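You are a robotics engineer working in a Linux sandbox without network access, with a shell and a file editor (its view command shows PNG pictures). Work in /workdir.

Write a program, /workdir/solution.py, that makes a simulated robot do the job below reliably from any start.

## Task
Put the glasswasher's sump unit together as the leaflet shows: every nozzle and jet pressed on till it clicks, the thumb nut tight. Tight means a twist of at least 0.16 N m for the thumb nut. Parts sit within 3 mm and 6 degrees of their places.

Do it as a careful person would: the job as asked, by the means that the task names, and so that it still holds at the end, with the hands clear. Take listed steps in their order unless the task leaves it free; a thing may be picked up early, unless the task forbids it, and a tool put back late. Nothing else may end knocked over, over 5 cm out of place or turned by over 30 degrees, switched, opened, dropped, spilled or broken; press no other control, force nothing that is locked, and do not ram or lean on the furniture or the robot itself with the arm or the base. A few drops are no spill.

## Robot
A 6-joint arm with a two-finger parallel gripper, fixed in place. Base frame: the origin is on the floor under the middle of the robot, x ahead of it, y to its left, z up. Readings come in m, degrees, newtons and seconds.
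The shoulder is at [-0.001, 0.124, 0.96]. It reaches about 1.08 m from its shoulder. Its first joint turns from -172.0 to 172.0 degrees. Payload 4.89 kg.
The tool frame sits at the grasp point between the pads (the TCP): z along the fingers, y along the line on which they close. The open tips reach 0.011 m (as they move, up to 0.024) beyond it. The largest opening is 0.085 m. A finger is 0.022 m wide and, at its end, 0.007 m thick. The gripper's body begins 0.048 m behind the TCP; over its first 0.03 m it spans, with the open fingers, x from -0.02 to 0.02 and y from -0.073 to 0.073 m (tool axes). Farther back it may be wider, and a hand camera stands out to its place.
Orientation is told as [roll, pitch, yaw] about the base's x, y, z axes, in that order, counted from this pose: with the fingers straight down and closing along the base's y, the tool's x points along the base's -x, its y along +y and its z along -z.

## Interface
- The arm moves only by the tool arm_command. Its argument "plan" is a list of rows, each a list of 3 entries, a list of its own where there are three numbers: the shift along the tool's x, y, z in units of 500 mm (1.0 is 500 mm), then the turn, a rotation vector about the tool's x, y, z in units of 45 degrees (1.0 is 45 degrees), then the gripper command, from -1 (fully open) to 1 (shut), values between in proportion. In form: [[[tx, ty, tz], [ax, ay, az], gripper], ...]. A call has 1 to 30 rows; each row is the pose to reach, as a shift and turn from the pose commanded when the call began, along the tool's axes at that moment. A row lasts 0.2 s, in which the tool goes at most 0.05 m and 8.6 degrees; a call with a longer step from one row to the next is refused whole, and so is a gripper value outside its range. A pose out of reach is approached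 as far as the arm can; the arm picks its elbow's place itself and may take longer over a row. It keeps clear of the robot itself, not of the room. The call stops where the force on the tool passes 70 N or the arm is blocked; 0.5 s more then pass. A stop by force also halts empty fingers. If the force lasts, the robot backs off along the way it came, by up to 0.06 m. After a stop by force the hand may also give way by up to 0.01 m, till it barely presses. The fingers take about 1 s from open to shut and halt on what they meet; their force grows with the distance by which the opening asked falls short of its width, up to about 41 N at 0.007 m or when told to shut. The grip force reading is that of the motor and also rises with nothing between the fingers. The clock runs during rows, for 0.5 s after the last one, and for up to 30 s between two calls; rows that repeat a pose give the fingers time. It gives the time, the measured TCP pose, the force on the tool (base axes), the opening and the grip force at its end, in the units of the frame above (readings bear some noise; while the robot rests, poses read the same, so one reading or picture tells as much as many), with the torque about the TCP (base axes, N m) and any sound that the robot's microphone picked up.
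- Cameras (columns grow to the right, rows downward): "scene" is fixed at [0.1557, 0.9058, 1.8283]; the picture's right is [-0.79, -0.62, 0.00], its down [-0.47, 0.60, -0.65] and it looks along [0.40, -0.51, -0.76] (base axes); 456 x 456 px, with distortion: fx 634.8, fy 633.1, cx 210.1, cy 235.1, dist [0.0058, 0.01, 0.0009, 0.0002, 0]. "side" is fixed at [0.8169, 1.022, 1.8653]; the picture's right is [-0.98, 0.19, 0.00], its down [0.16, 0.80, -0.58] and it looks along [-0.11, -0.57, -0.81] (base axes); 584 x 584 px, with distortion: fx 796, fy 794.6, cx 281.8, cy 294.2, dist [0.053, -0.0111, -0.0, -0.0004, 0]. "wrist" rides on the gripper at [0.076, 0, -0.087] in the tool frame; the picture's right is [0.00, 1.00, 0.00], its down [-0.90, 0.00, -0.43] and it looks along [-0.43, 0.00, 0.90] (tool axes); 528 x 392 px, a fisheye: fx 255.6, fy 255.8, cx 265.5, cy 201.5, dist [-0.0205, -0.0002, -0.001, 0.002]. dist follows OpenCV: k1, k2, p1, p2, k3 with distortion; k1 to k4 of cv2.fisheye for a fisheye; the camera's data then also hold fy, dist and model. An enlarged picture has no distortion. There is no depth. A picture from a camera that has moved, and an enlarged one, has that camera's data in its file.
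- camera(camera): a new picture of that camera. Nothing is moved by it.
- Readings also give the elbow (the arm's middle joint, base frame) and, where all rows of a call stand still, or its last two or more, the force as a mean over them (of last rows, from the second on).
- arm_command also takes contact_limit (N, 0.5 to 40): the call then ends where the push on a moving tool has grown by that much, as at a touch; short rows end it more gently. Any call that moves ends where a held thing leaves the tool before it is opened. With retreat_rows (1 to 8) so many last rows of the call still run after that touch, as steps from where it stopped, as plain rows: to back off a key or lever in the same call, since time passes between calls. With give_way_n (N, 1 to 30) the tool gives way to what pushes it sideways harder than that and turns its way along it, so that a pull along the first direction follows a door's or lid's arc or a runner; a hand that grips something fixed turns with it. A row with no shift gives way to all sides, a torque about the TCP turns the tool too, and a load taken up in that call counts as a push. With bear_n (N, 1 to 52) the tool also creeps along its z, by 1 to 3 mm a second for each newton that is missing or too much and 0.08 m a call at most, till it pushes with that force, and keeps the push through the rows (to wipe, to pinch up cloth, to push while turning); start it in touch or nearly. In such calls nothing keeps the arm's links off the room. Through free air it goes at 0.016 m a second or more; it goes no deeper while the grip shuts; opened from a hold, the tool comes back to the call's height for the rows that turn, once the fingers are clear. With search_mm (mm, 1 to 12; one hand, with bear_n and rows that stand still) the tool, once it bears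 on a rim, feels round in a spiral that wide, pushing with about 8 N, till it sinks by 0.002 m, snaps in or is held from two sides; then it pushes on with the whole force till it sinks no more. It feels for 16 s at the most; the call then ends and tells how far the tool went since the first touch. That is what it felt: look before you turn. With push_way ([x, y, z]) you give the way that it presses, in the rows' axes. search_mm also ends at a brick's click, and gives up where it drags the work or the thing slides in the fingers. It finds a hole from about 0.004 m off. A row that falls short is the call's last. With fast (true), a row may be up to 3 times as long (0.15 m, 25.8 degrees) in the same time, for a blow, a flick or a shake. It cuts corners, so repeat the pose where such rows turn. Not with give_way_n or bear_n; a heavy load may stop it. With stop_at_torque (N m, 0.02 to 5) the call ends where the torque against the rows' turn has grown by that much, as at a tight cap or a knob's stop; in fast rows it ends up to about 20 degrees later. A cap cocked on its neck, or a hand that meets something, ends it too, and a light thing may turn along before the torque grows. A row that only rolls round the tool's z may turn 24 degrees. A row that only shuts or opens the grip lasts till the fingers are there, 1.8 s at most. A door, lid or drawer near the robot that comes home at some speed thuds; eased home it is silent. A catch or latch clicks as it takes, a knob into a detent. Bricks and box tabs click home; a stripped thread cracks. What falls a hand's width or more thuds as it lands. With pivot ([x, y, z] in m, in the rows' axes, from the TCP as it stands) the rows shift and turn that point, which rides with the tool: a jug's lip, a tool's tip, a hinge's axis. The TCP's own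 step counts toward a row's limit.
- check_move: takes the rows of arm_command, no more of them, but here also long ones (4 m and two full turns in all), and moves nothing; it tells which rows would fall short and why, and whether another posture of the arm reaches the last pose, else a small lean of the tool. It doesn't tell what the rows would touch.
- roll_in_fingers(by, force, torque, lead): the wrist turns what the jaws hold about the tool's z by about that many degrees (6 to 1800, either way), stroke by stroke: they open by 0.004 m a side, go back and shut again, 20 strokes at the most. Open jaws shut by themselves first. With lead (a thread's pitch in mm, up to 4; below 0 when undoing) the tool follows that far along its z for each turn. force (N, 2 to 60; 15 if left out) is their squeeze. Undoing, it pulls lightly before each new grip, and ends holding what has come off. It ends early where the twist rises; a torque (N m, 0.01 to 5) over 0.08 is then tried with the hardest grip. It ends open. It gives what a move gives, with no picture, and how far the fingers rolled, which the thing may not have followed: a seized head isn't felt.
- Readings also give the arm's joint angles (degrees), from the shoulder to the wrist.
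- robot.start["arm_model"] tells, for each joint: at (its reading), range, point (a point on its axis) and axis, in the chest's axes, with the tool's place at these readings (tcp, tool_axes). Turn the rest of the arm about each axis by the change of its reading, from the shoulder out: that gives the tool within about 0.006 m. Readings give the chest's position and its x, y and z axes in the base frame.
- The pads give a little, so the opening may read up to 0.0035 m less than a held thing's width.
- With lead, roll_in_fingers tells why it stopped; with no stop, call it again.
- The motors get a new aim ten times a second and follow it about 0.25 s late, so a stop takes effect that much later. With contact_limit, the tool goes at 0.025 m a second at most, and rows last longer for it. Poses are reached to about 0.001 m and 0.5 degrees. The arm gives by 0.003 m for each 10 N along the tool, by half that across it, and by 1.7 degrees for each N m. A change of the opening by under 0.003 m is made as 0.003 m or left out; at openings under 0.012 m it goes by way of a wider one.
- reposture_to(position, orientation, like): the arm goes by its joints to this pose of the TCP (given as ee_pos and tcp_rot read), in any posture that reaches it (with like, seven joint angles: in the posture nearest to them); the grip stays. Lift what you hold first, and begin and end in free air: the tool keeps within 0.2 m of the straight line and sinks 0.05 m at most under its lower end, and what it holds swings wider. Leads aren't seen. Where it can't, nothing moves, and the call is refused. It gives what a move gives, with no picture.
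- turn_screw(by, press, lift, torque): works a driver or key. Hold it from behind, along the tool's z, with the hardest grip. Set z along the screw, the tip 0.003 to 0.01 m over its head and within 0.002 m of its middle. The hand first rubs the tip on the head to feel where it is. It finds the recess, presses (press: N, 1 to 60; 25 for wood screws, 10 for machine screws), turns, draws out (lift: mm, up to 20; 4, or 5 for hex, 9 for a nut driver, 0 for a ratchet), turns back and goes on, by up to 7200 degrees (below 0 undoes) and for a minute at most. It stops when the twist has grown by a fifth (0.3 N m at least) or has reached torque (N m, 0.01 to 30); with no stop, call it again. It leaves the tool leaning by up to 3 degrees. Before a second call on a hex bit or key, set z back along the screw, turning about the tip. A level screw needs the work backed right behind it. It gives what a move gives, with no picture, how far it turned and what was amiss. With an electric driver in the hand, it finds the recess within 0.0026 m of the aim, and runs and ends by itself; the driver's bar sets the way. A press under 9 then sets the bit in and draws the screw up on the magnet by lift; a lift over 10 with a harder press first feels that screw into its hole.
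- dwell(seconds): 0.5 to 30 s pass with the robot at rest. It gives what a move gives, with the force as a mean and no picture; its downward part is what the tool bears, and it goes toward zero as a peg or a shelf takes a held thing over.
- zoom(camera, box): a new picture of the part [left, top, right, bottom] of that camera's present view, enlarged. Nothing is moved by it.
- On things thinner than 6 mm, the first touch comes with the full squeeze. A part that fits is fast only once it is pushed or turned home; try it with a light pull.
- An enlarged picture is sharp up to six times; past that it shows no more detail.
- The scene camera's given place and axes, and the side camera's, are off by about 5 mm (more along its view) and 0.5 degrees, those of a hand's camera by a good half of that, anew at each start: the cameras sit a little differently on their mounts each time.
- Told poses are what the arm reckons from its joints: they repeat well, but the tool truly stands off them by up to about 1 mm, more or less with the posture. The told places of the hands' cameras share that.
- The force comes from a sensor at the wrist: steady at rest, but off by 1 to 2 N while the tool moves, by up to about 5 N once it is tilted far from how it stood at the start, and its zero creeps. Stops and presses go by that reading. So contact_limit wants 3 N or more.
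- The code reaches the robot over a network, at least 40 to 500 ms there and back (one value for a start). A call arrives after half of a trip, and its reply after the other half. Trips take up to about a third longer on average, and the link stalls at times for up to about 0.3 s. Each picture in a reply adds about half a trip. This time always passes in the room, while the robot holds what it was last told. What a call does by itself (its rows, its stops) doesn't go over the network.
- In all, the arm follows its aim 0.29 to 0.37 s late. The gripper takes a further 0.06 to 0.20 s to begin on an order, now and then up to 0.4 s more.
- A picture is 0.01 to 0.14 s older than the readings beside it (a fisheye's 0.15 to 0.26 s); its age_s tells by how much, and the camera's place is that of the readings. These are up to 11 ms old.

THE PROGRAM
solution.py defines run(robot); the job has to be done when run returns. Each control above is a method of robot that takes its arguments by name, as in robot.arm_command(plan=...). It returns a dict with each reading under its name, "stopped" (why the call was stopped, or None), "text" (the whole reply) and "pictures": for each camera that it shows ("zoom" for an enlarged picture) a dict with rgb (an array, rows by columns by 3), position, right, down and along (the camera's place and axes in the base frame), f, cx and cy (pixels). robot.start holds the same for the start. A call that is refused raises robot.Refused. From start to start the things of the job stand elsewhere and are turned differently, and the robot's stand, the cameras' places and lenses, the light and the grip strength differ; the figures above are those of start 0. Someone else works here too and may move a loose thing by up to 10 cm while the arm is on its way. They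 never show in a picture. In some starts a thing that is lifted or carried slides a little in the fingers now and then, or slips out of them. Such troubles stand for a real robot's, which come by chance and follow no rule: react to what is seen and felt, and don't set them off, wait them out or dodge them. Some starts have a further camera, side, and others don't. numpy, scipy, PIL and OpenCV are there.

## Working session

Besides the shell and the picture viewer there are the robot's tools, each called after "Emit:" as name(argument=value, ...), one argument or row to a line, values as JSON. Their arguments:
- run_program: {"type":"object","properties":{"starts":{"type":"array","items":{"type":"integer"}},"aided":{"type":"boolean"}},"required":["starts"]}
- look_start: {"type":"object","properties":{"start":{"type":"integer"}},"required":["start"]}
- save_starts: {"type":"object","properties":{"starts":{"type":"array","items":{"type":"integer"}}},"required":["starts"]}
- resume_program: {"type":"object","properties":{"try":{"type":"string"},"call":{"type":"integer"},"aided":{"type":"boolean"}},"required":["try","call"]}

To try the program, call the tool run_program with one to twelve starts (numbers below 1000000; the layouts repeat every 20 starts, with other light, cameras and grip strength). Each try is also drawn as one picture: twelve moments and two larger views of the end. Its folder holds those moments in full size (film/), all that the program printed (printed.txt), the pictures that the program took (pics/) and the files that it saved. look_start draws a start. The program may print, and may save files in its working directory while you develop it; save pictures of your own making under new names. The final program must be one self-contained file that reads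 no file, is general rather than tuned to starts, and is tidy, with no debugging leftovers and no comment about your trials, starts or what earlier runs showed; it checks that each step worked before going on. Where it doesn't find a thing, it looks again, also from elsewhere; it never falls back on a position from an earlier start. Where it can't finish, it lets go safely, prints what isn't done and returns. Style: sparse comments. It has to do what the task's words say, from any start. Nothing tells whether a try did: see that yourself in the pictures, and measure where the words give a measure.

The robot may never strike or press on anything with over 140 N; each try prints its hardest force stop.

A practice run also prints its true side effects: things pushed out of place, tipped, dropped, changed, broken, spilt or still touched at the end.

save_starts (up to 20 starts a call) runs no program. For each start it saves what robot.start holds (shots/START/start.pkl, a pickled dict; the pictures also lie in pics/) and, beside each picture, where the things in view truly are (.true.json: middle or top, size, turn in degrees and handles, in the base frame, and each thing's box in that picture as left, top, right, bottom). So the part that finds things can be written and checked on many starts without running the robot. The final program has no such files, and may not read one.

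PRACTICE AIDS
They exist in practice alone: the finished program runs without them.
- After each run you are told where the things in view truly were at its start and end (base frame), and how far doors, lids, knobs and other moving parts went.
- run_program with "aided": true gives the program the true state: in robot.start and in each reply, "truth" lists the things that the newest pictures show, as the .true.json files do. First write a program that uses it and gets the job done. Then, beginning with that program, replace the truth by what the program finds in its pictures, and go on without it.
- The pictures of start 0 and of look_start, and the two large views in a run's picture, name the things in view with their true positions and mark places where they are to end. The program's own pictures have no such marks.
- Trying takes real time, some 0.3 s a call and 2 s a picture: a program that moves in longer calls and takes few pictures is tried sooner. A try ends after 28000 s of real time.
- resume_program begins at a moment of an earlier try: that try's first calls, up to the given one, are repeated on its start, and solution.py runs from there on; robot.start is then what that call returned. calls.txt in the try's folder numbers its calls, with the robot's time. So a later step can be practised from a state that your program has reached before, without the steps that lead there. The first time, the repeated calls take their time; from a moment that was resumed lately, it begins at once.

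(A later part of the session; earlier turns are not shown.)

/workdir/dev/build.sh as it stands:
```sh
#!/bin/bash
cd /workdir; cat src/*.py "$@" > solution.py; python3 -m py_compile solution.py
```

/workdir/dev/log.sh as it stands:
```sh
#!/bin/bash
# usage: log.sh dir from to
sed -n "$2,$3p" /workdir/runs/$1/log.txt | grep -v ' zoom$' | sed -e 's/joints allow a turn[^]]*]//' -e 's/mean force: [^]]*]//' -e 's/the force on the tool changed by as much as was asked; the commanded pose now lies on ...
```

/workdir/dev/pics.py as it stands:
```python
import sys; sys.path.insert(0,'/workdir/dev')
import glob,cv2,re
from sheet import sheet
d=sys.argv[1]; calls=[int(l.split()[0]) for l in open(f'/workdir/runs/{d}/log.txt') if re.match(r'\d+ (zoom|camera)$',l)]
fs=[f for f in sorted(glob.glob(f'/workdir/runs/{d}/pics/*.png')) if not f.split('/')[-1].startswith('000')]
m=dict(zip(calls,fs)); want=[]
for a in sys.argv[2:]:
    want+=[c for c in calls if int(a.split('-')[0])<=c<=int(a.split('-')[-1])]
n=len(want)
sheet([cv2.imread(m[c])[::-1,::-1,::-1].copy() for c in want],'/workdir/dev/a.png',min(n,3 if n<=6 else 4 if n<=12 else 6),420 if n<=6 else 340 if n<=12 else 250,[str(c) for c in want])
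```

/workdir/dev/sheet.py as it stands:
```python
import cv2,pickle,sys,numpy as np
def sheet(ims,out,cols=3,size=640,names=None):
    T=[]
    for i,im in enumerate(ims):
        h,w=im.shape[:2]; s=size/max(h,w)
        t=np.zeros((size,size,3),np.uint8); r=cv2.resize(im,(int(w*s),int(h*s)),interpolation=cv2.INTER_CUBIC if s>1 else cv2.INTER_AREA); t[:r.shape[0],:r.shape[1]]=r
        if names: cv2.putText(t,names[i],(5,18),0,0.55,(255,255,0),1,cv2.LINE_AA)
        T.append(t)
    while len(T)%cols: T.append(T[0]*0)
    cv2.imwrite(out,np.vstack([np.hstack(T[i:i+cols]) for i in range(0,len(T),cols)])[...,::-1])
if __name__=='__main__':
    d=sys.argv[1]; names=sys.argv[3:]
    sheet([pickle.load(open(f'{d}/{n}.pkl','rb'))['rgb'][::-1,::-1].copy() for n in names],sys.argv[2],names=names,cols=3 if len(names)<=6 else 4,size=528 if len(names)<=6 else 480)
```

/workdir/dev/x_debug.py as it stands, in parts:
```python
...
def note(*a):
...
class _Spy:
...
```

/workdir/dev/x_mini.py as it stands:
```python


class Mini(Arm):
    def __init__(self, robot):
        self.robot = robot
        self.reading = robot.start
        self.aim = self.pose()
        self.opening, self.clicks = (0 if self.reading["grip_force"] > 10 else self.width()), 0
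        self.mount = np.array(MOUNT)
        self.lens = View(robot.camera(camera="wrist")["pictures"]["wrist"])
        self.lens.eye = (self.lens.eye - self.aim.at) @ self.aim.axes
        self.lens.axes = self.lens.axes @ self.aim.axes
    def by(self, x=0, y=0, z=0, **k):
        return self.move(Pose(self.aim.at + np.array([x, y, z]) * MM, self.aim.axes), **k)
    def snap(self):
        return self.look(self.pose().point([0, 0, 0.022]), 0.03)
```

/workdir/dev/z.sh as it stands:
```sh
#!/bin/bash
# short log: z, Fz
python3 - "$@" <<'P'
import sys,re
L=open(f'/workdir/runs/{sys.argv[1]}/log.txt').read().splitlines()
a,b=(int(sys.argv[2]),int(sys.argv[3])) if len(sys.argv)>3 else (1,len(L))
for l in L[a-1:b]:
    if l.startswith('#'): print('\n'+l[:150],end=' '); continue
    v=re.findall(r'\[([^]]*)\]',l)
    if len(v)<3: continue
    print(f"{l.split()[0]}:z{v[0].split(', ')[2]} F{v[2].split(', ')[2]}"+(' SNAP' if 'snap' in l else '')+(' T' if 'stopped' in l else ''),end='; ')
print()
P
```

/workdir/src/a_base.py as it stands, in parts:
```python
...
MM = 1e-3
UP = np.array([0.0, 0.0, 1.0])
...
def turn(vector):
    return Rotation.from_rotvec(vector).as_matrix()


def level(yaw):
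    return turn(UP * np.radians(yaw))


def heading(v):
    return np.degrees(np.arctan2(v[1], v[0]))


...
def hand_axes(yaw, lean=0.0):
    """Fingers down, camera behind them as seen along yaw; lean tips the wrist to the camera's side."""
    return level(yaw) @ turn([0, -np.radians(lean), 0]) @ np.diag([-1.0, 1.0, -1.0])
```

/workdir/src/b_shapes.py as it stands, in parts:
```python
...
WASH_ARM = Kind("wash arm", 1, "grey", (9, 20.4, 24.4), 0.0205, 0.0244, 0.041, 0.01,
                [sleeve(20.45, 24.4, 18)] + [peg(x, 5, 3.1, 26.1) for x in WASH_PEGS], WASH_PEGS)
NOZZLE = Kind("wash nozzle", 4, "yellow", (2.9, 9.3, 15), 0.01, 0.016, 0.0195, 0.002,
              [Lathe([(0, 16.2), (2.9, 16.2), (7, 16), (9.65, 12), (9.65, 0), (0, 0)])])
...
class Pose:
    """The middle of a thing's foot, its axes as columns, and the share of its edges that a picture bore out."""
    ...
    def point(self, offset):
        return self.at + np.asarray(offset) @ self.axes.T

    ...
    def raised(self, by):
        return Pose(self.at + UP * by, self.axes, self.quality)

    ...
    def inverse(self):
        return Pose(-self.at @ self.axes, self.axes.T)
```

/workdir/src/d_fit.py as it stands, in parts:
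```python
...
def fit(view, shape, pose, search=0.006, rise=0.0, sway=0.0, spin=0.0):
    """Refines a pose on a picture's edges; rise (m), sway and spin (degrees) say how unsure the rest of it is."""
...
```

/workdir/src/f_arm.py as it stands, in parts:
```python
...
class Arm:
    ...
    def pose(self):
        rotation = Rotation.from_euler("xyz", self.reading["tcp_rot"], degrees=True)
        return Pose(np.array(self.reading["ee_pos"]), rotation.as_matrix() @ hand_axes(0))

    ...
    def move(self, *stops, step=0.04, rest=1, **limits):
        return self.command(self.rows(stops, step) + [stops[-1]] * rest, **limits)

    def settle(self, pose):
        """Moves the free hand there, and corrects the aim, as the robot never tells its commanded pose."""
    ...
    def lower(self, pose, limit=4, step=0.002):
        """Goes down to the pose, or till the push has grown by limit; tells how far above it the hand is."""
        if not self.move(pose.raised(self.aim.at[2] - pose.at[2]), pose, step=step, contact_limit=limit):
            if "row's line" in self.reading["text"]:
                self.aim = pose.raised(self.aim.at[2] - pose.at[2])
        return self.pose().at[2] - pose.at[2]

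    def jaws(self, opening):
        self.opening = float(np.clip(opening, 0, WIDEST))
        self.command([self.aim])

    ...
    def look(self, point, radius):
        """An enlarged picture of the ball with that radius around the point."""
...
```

View /workdir/dev/a.png

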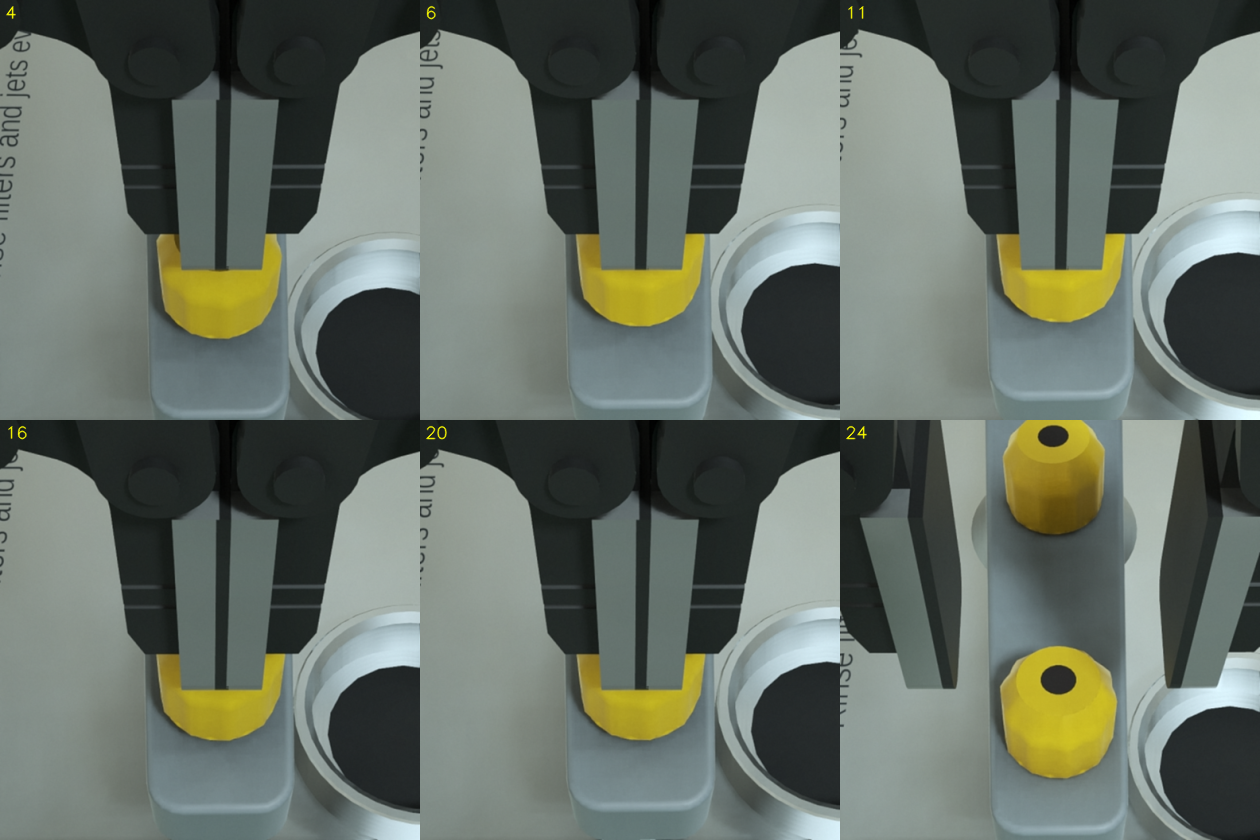

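```bash
cd /workdir && cat > dev/x_e.py <<'EOF'
MOUNT=[0.0013487072394326913, -0.0015069755183722275, 0.00046861686424129966, 0.0056367594594755694, -0.005136800718184727, 0.0009168003327366841]
def run(robot):
    arm=Mini(_Spy(robot))
    held=Pose(np.array([0,0,0.0265]),np.diag([-1.,1,-1]))
    def chk():
        g=arm.pose()@held
        s=fit(arm.look(g.point(UP*0.008),0.028),NOZZLE.shape,g,0.005,rise=0.003,sway=8)
        note("held",arm.pose().inverse()@s,held)
    foot=Pose(np.array([0.6988,0.2525,0.830]),turn([-np.radians(5.5),0,0])@level(-88))
    arm.settle(foot@held.inverse())
    arm.lower(arm.aim.raised(-0.016),3)
    for i in range(5):
        arm.by(z=-2,x=-0.2,rest=0)
    chk()
    for i in range(6):
        arm.by(z=4,x=0.17,rest=0)
    chk()
    arm.lower(arm.aim.raised(-0.02),3)
    for i in range(14):
        arm.by(z=-2,x=-0.2,rest=0)
        if i%4==3: chk()
        if arm.clicks: break
    chk()
    arm.move(arm.pose())
    for i in range(14):
        arm.by(z=4,rest=0)
    chk()
EOF
dev/build.sh dev/x_debug.py dev/x_mini.py dev/x_e.py
```

```text
(no output)
```

Emit:
resume_program(
  try="015_start21",
  call=210,
)

```text
start 21: the program ran to its end; ended at 369 s after 47 calls; force stops 0; side effects: arms wash2 is still touched; picture: runs/018_start21/film.png
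truly, at the start (base frame, m): sump plate middle [0.704, 0.136, 0.799], turned -88.0 degrees; fine filter middle [0.825, -0.094, 0.744], turned -90.0 degrees; scrap strainer middle [0.825, -0.168, 0.746], turned -90.0 degrees; overflow pipe middle [0.819, -0.232, 0.751], turned -90.0 degrees; bearing ring middle [0.821, 0.35, 0.736], turned -89.0 degrees; wash arm middle [0.733, 0.482, 0.739], turned -179.0 degrees; spacer bush middle [0.552, 0.225, 0.728], turned -87.0 degrees; rinse arm middle [0.734, 0.415, 0.737], turned -179.0 degrees; bearing ring middle [0.746, 0.349, 0.736], turned -89.0 degrees; wash nozzle middle [0.547, -0.154, 0.728], turned 168.0 degrees; wash nozzle middle [0.552, 0.024, 0.728], turned -147.0 degrees; wash nozzle middle [0.547, -0.328, 0.728], turned -59.0 degrees; wash nozzle middle [0.918, -0.295, 0.728], turned -159.0 degrees; rinse jet middle [0.604, -0.331, 0.728], turned 2.0 degrees; rinse jet middle [0.815, -0.358, 0.728], turned 174.0 degrees; rinse jet middle [0.533, -0.015, 0.728], turned -177.0 degrees
truly, at the end (base frame, m): sump plate middle [0.704, 0.136, 0.799], turned -88.0 degrees; fine filter middle [0.825, -0.094, 0.744], turned -90.0 degrees; scrap strainer middle [0.825, -0.168, 0.746], turned -90.0 degrees; overflow pipe middle [0.819, -0.232, 0.751], turned -90.0 degrees; bearing ring middle [0.821, 0.35, 0.736], turned -89.0 degrees; wash arm middle [0.704, 0.137, 0.813], turned 92.0 degrees; spacer bush middle [0.552, 0.225, 0.728], turned -87.0 degrees; rinse arm middle [0.734, 0.415, 0.737], turned -179.0 degrees; wash nozzle middle [0.702, 0.197, 0.826], turned 168.0 degrees; wash nozzle middle [0.707, 0.077, 0.826], turned 174.0 degrees; wash nozzle middle [0.7, 0.252, 0.873], turned -98.0 degrees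; wash nozzle middle [0.709, 0.022, 0.826], turned -126.0 degrees; rinse jet middle [0.604, -0.331, 0.728], turned 2.0 degrees; rinse jet middle [0.815, -0.358, 0.728], turned 174.0 degrees; rinse jet middle [0.533, -0.015, 0.728], turned -177.0 degrees; rinse jet middle [0.917, -0.246, 0.728], turned -14.0 degrees
```

```bash
cd /workdir && dev/z.sh 018_start21; cat > dev/x_e.py <<'EOF'
MOUNT=[0.0013487072394326913, -0.0015069755183722275, 0.00046861686424129966, 0.0056367594594755694, -0.005136800718184727, 0.0009168003327366841]
def run(robot):
    arm=Mini(_Spy(robot))
    arm.by(x=2.7,y=-1.5)
    arm.by(z=-5,step=0.002)
    arm.jaws(0.030)
    arm.snap()
    arm.by(z=20,step=0.01)
    arm.jaws(0)
    arm.lower(arm.aim.raised(-0.02),3)
    for i in range(18):
        arm.by(z=-2,x=-0.2,rest=0)
        if i%4==3: arm.snap()
        if arm.clicks: break
    arm.snap()
    arm.move(arm.pose()); arm.by(z=25,step=0.004); arm.jaws(0.03); arm.snap()
EOF
dev/build.sh dev/x_debug.py dev/x_mini.py dev/x_e.py
```

```text
2:z856.9 F0.2; 3:z845.3 F1.6 T; 4:z844.8 F3.4; 5:z843.7 F5.9; 6:z843.1 F8.0; 7:z842.7 F11.4; 8:z842.2 F13.5; 
# held q=0.72 at=[0.3, 0.0, 26.4] d=[0.3, 0.0, -0.1] r=[-0.1, 0.4, 0.0] 10:z842.7 F7.2; 11:z843.8 F2.8; 12:z846.6 F-0.2; 13:z851.2 F0.0; 14:z855.1 F-1.3; 15:z859.6 F-0.7; 
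# held q=0.71 at=[0.4, -0.2, 26.5] d=[0.4, -0.2, 0.0] r=[-0.0, 0.4, 0.0] 17:z845.3 F1.0 T; 18:z845.0 F2.7; 19:z844.2 F4.9; 20:z842.9 F8.7; 21:z842.5 F11.4; 
# held q=0.71 at=[0.2, 0.1, 26.1] d=[0.2, 0.1, -0.4] r=[0.0, 0.4, -0.0] 23:z842.2 F13.3; 24:z841.6 F17.1; 25:z841.3 F19.2; 26:z840.0 F21.1; 
# held q=0.71 at=[0.4, 0.1, 26.2] d=[0.4, 0.1, -0.3] r=[-0.0, 0.4, 0.0] 28:z839.6 F23.8; 29:z838.6 F26.5; 30:z834.4 F21.9 SNAP; 
# held q=0.78 at=[-0.2, 0.1, 25.3] d=[-0.2, 0.1, -1.2] r=[0.7, 0.5, -0.1] 32:z836.3 F3.8; 33:z837.6 F-1.1; 34:z841.9 F-1.6; 35:z845.7 F-1.7; 36:z849.5 F-1.9; 37:z852.6 F-4.7; 38:z853.7 F-10.5; 39:z855.2 F-14.1; 40:z866.6 F-0.5; 41:z870.9 F-0.6; 42:z874.5 F-0.2; 43:z878.9 F-0.4; 44:z883.0 F-0.9; 45:z886.9 F-0.3; 46:z890.4 F-0.4; 
# held q=0.73 at=[0.2, 0.0, 25.2] d=[0.2, 0.0, -1.3] r=[-0.2, 5.3, 0.1] 
```

Emit:
resume_program(
  try="015_start21",
  call=210,
)

```text
start 21: the program ran to its end; ended at 361 s after 35 calls; force stops 0; side effects: none; picture: runs/019_start21/film.png
truly, at the start (base frame, m): sump plate middle [0.704, 0.136, 0.799], turned -88.0 degrees; fine filter middle [0.825, -0.094, 0.744], turned -90.0 degrees; scrap strainer middle [0.825, -0.168, 0.746], turned -90.0 degrees; overflow pipe middle [0.819, -0.232, 0.751], turned -90.0 degrees; bearing ring middle [0.821, 0.35, 0.736], turned -89.0 degrees; wash arm middle [0.733, 0.482, 0.739], turned -179.0 degrees; spacer bush middle [0.552, 0.225, 0.728], turned -87.0 degrees; rinse arm middle [0.734, 0.415, 0.737], turned -179.0 degrees; bearing ring middle [0.746, 0.349, 0.736], turned -89.0 degrees; wash nozzle middle [0.547, -0.154, 0.728], turned 168.0 degrees; wash nozzle middle [0.552, 0.024, 0.728], turned -147.0 degrees; wash nozzle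 middle [0.547, -0.328, 0.728], turned -59.0 degrees; wash nozzle middle [0.918, -0.295, 0.728], turned -159.0 degrees; rinse jet middle [0.604, -0.331, 0.728], turned 2.0 degrees; rinse jet middle [0.815, -0.358, 0.728], turned 174.0 degrees; rinse jet middle [0.533, -0.015, 0.728], turned -177.0 degrees
truly, at the end (base frame, m): sump plate middle [0.704, 0.136, 0.799], turned -88.0 degrees; fine filter middle [0.825, -0.094, 0.744], turned -90.0 degrees; scrap strainer middle [0.825, -0.168, 0.746], turned -90.0 degrees; overflow pipe middle [0.819, -0.232, 0.751], turned -90.0 degrees; bearing ring middle [0.821, 0.35, 0.736], turned -89.0 degrees; wash arm middle [0.704, 0.136, 0.813], turned 99.0 degrees; spacer bush middle [0.552, 0.225, 0.728], turned -87.0 degrees; rinse arm middle [0.734, 0.415, 0.737], turned -179.0 degrees; wash nozzle middle [0.695, 0.195, 0.826], turned 175.0 degrees; wash nozzle middle [0.714, 0.077, 0.826], turned -179.0 degrees; wash nozzle middle [0.708, 0.242, 0.75], turned -55.0 degrees; wash nozzle middle [0.723, 0.023, 0.826], turned -119.0 degrees; rinse jet middle [0.604, -0.331, 0.728], turned 2.0 degrees; rinse jet middle [0.815, -0.358, 0.728], turned 174.0 degrees; rinse jet middle [0.533, -0.015, 0.728], turned -177.0 degrees; rinse jet middle [0.917, -0.246, 0.728], turned -14.0 degrees
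```

```bash
cd /workdir && dev/z.sh 019_start21; python3 dev/pics.py 019_start21 2-60
```

```text
2:z856.9 F0.1; 3:z851.8 F1.0; 4:z851.8 F0.4; 6:z871.8 F-0.6; 7:z871.8 F-0.4; 8:z851.7 F0.7; 9:z849.5 F0.0; 10:z847.5 F0.2; 11:z845.9 F0.2; 12:z843.5 F0.6; 14:z841.6 F0.7; 15:z839.6 F0.8; 16:z838.0 F0.4; 17:z837.1 F2.9; 19:z836.7 F5.8; 20:z836.2 F9.0; 21:z835.9 F11.1; 22:z835.3 F15.4; 24:z835.0 F17.2; 25:z834.8 F21.5; 26:z834.4 F25.1; 27:z834.0 F27.3; 29:z833.8 F31.5; 30:z832.7 F33.6; 32:z836.4 F6.9; 33:z857.9 F-0.3; 34:z857.9 F-0.2; 
```

View /workdir/dev/a.png

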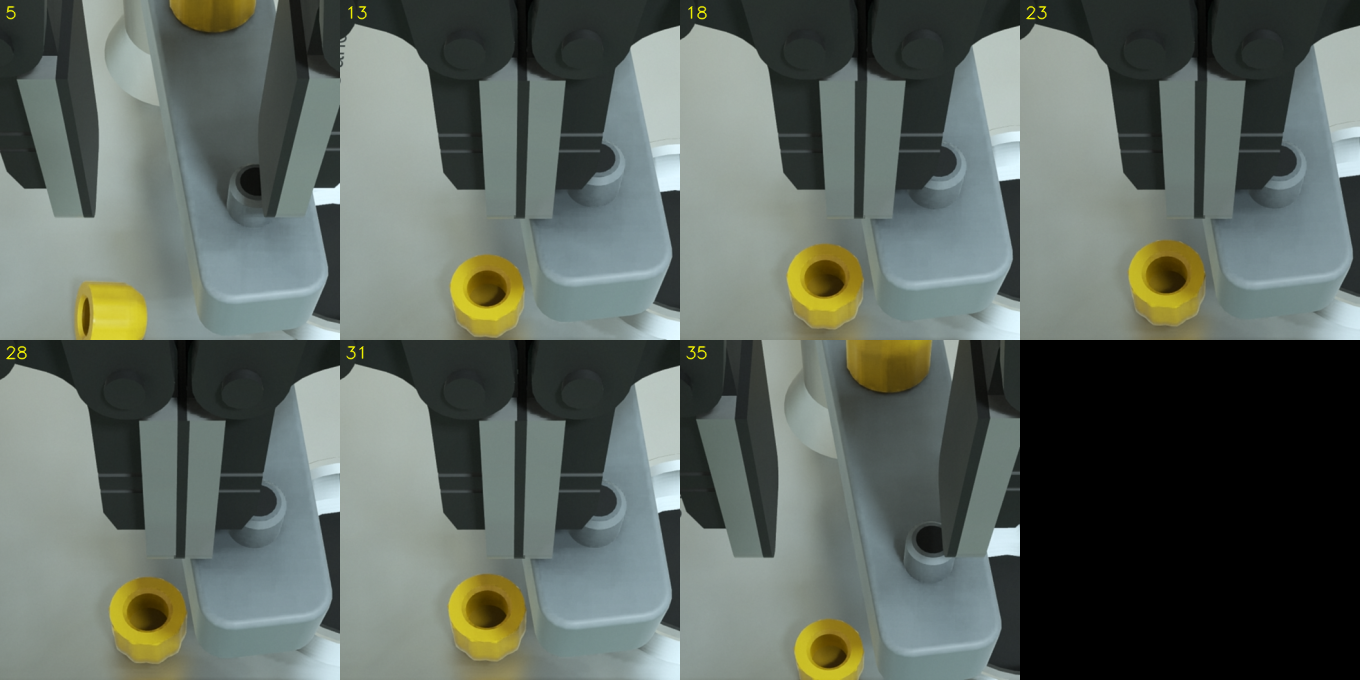

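```bash
cd /workdir && cat > dev/x_e.py <<'EOF'
MOUNT=[0.0013487072394326913, -0.0015069755183722275, 0.00046861686424129966, 0.0056367594594755694, -0.005136800718184727, 0.0009168003327366841]
def run(robot):
    arm=Mini(_Spy(robot))
    nominal=Pose(np.array([0,0,0.0281]),np.diag([-1.,1,-1]))
    hub=np.array([0.7042,0.1367,0.8009]); st={"yaw":92.0}
    def chk(h):
        g=arm.pose()@h
        s=fit(arm.look(g.point(UP*0.008),0.024),NOZZLE.shape,g,0.005,rise=0.002,sway=8)
        return arm.pose().inverse()@s
    def peg():
        c=Pose(hub,level(st["yaw"]))
        s=fit(arm.look(c.point([0.115,0,0.026]),0.028),[WASH_ARM.shape[4]],c,0.018,rise=0.0003)
        p=s.point([0.115,0,0.026]); st["yaw"]=heading(p-hub); return p,s.quality
    held=Pose(np.array([0,0,0.0252]),np.diag([-1.,1,-1]))
    def trial(spin,tl,dx,dy):
        nonlocal held
        c=Pose(hub,level(st["yaw"])); ax=hand_axes(st["yaw"]+spin)
        arm.move(Pose(c.point([0.115,0,0.085])+level(st["yaw"]+spin)[:,0]*0.03,ax))
        held=chk(held); p,q=peg(); c=level(st["yaw"])
        foot=Pose(p+c@[dx*MM,dy*MM,0.003],c@turn([0,np.radians(tl),0])@level(spin))
        arm.settle(foot@held.inverse())
        arm.lower(arm.aim.raised(-0.018),3,0.002)
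        off=((arm.pose()@held).at-p)@c*1000
        note("trial",spin,tl,dx,dy,"off",off.round(1).tolist(),"heldq %.2f pegq %.2f yaw %.1f"%(held.quality,q,st["yaw"]))
        n=arm.clicks; xy=arm.pose().at
        for d in (8,4,2,2,2,2,2,2):
            e=(arm.pose().at-xy)*1000
            arm.by(z=-d,x=-0.1*d-0.5*e[0],y=-0.5*e[1],rest=0,step=0.004)
            if arm.clicks>n or arm.pose().at[2]<xy[2]-0.0085: break
        ok=arm.clicks>n
        arm.move(arm.pose()); 
        if ok:
            home=Pose(hub+level(92)@[0.115,0,0.018],level(92+spin))
            arm.move(home@held.inverse(),step=0.004)
            arm.jaws(0.028); arm.settle(home@nominal.inverse()); arm.jaws(0); held=nominal
        arm.by(z=40,step=0.004)
        return ok
    for t in [(-180,5,1,0),(-180,0,1,0),(-180,5,1,1.5),(-180,5,-1,0),(-180,5,3,0),(-90,5,1,0),(-90,5,1,1.5),(-90,5,-1,0),(-90,5,3,0),(-180,5,1,-2.5),(-180,9,1,0),(-90,0,1,0),(-90,0,-1,0),(-180,0,-1,0)]:
        if not trial(*t):
            note("FAILED")
            if not trial(-180,5,1,0) and not trial(-180,5,0,0): break
EOF
dev/build.sh dev/x_debug.py dev/x_mini.py dev/x_e.py; tail -1 runs/018_start21/calls.txt;  python3 dev/pics.py 018_start21 2-60
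```

```text
257 369.2 s zoom
```

Emit:
resume_program(
  try="018_start21",
  call=256,
)

```text
start 21: the program ran to its end; ended at 457 s after 77 calls; force stops 0; side effects: arms wash is still touched; arms wash2 is still touched; picture: runs/020_start21/film.png
truly, at the start (base frame, m): sump plate middle [0.704, 0.136, 0.799], turned -88.0 degrees; fine filter middle [0.825, -0.094, 0.744], turned -90.0 degrees; scrap strainer middle [0.825, -0.168, 0.746], turned -90.0 degrees; overflow pipe middle [0.819, -0.232, 0.751], turned -90.0 degrees; bearing ring middle [0.821, 0.35, 0.736], turned -89.0 degrees; wash arm middle [0.733, 0.482, 0.739], turned -179.0 degrees; spacer bush middle [0.552, 0.225, 0.728], turned -87.0 degrees; rinse arm middle [0.734, 0.415, 0.737], turned -179.0 degrees; bearing ring middle [0.746, 0.349, 0.736], turned -89.0 degrees; wash nozzle middle [0.547, -0.154, 0.728], turned 168.0 degrees; wash nozzle middle [0.552, 0.024, 0.728], turned -147.0 degrees; wash nozzle middle [0.547, -0.328, 0.728], turned -59.0 degrees; wash nozzle middle [0.918, -0.295, 0.728], turned -159.0 degrees; rinse jet middle [0.604, -0.331, 0.728], turned 2.0 degrees; rinse jet middle [0.815, -0.358, 0.728], turned 174.0 degrees; rinse jet middle [0.533, -0.015, 0.728], turned -177.0 degrees
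truly, at the end (base frame, m): sump plate middle [0.705, 0.12, 0.799], turned -88.0 degrees; fine filter middle [0.825, -0.094, 0.744], turned -90.0 degrees; scrap strainer middle [0.825, -0.168, 0.746], turned -90.0 degrees; overflow pipe middle [0.819, -0.232, 0.751], turned -90.0 degrees; bearing ring middle [0.821, 0.35, 0.736], turned -89.0 degrees; wash arm middle [0.704, 0.12, 0.864], turned 94.0 degrees; spacer bush middle [0.552, 0.225, 0.728], turned -87.0 degrees; rinse arm middle [0.734, 0.415, 0.737], turned -179.0 degrees; wash nozzle middle [0.7, 0.18, 0.877], turned 170.0 degrees; wash nozzle middle [0.709, 0.06, 0.878], turned 176.0 degrees; wash nozzle middle [0.696, 0.236, 0.878], turned -106.0 degrees; wash nozzle middle [0.713, 0.006, 0.879], turned -125.0 degrees; rinse jet middle [0.604, -0.331, 0.728], turned 2.0 degrees; rinse jet middle [0.815, -0.358, 0.728], turned 174.0 degrees; rinse jet middle [0.533, -0.015, 0.728], turned -177.0 degrees; rinse jet middle [0.917, -0.246, 0.728], turned -14.0 degrees
```

```bash
cd /workdir && dev/z.sh 020_start21 | sed -e 's/SNAP.*/SNAP/' -e 's/[0-9]*:z8//g' | cut -c1-220
```

```text
86.7 F-0.2; 55.0 F0.2; 50.9 F-0.1 T; 
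# trial -180 5 1 0 off [0.6, -0.1, -1.0] heldq 0.67 pegq 0.93 yaw 92.4 44.2 F2.6; 42.0 F7.0; 42.8 F2.6; 81.8 F-0.4; 
# FAILED 85.7 F-0.8; 54.8 F0.0; 44.1 F1.7 T; 
# trial -180 5 1 0 off [0.6, 0.2, -7.9] heldq 0.75 pegq 0.96 yaw 92.6 41.3 F10.6; 40.2 F17.3; 39.0 F18.4; 38.5 F21.1; 38.0 F23.9; 37.1 F26.4; 33.3 F23.3 SNAP
# trial -180 0 1 0 off [1.0, -0.0, -7.0] heldq 0.70 pegq 0.96 yaw 92.1 46.2 F12.8; 45.5 F19.3; 44.8 F21.1; 44.3 F24.0; 43.9 F27.1; 43.1 F30.8; 41.9 F31.7; 39.3 F30.2; 42.2 F5.8; 78.8 F-0.3; 
# FAILED 85.5 F0.2; 55.6 F0.1; 55.6 F-0.1; 43.1 F0.8 T; 
# trial -180 5 1 0 off [1.0, 0.0, -9.5] heldq 0.35 pegq 0.93 yaw 88.3 40.0 F9.1; 38.9 F15.8; 38.5 F18.0; 37.1 F20.3; 36.7 F22.7; 36.0 F26.0; 35.6 F28.2; 32.1 F26.2; 34.4 F5.4; 72.5 F-1.7; 82.4 F-9.0; 61.2 F12.4; 60.6 F17
# trial -180 5 0 0 off [-6.0, -2.4, 10.5] heldq 0.53 pegq 0.06 yaw 96.9 59.8 F17.6; 58.8 F24.1; 58.5 F26.5; 57.0 F28.7; 56.7 F30.9; 56.4 F34.9; 55.9 F39.0; 55.3 F41.1; 58.3 F11.2; 92.1 F-1.7; 
```

View /workdir/dev/a.png

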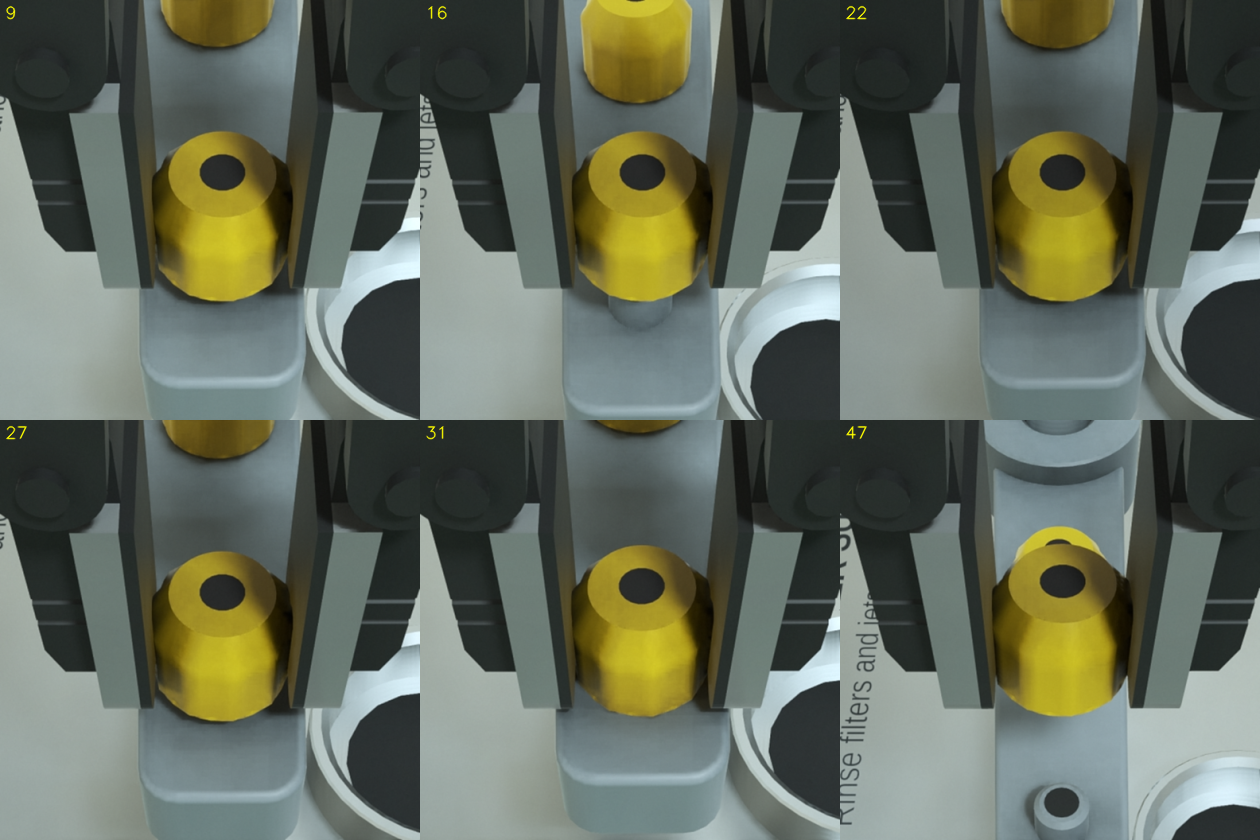

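```bash
cd /workdir && grep -c snap runs/020_start21/log.txt; grep -n "heard" runs/020_start21/log.txt | cut -c1-200; dev/log.sh 020_start21 58 72 140;  python3 dev/pics.py 020_start21 40-77
```

```text
1
25:22 mv plan=1 t=393 [698.2, 255.2, 833.3] [0.9, -5.6, -87.5] F [0.6, -3.4, 23.3] M [-0.1, 0.08, 0.02] w=19.5 | joints allow a turn about the tool's z of: [70.0, -270.0] heard: snap
31:28 mv plan=11 t=402 [700.1, 251.9, 886.6] [0.1, -0.2, -88.0] F [0.5, 0.5, -0.5] M [-0.07, 0.05, -0.02] w=19.5 | joints allow a turn about the tool's z of: [70.0, -270.0] heard: pop
52 mv 1 t=429 [708.1 255.4 838.5] [0.2 -2.7 -91.7] F [-0.6 0.4 18.0] M [-0.04 -0.02 -0.01] w=19.5 | 
53 mv 1 t=430 [708.1 255.2 837.1] [0.3 -2.7 -91.6] F [0.4 1.2 20.3] M [-0.04 0.02 0.02] w=19.5 | 
54 mv 1 t=431 [707.9 255.2 836.7] [0.2 -2.7 -91.6] F [0.6 -0.8 22.7] M [-0.14 0.02 0.02] w=19.5 | 
55 mv 1 t=432 [708.7 255.3 836.0] [0.2 -2.7 -91.7] F [-0.3 -2.1 26.0] M [-0.11 0.09 -0.02] w=19.5 | 
56 mv 1 t=433 [708.7 255.2 835.6] [0.3 -2.6 -91.7] F [-0.1 -1.0 28.2] M [-0.1 0.06 0.01] w=19.5 | 
57 mv 1 t=434 [707.9 254.8 832.1] [0.3 -2.7 -91.6] F [0.7 -0.7 26.2] M [-0.17 -0.02 0.05] w=19.5 | 
58 mv 2 t=435 [708.1 254.6 834.4] [0.4 -2.5 -91.6] F [-0.5 -0.8 5.4] M [0.16 -0.08 0.0] w=19.5 | 
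59 mv 11 t=438 [708.0 254.5 872.5] [0.3 -2.5 -91.6] F [0.3 -0.2 -1.7] M [0.11 0.03 -0.03] w=19.5 | 
60 mv 2 t=439 [706.2 224.2 882.4] [-0.3 0.1 -91.8] F [0.4 6.7 -9.0] M [0.07 0.0 0.02] w=19.5 | 
63 mv 7 t=441 [694.2 235.8 861.2] [0.1 -1.8 -83.3] F [3.3 -19.8 12.4] M [-0.34 -0.08 0.08] w=19.5 | 
64 mv 2 t=442 [694.0 236.9 860.6] [0.4 -1.8 -83.4] F [3.9 -27.1 17.8] M [-0.56 0.08 0.07] w=19.5 | 
65 mv 2 t=443 [693.4 239.0 860.2] [-0.1 -1.5 -83.0] F [4.5 -28.4 24.2] M [-0.94 0.16 0.1] w=19.5 | 
66 mv 2 t=444 [693.1 241.9 858.8] [0.2 -1.1 -83.1] F [4.2 -28.6 28.2] M [-0.72 -0.07 0.06] w=19.5 | 
```

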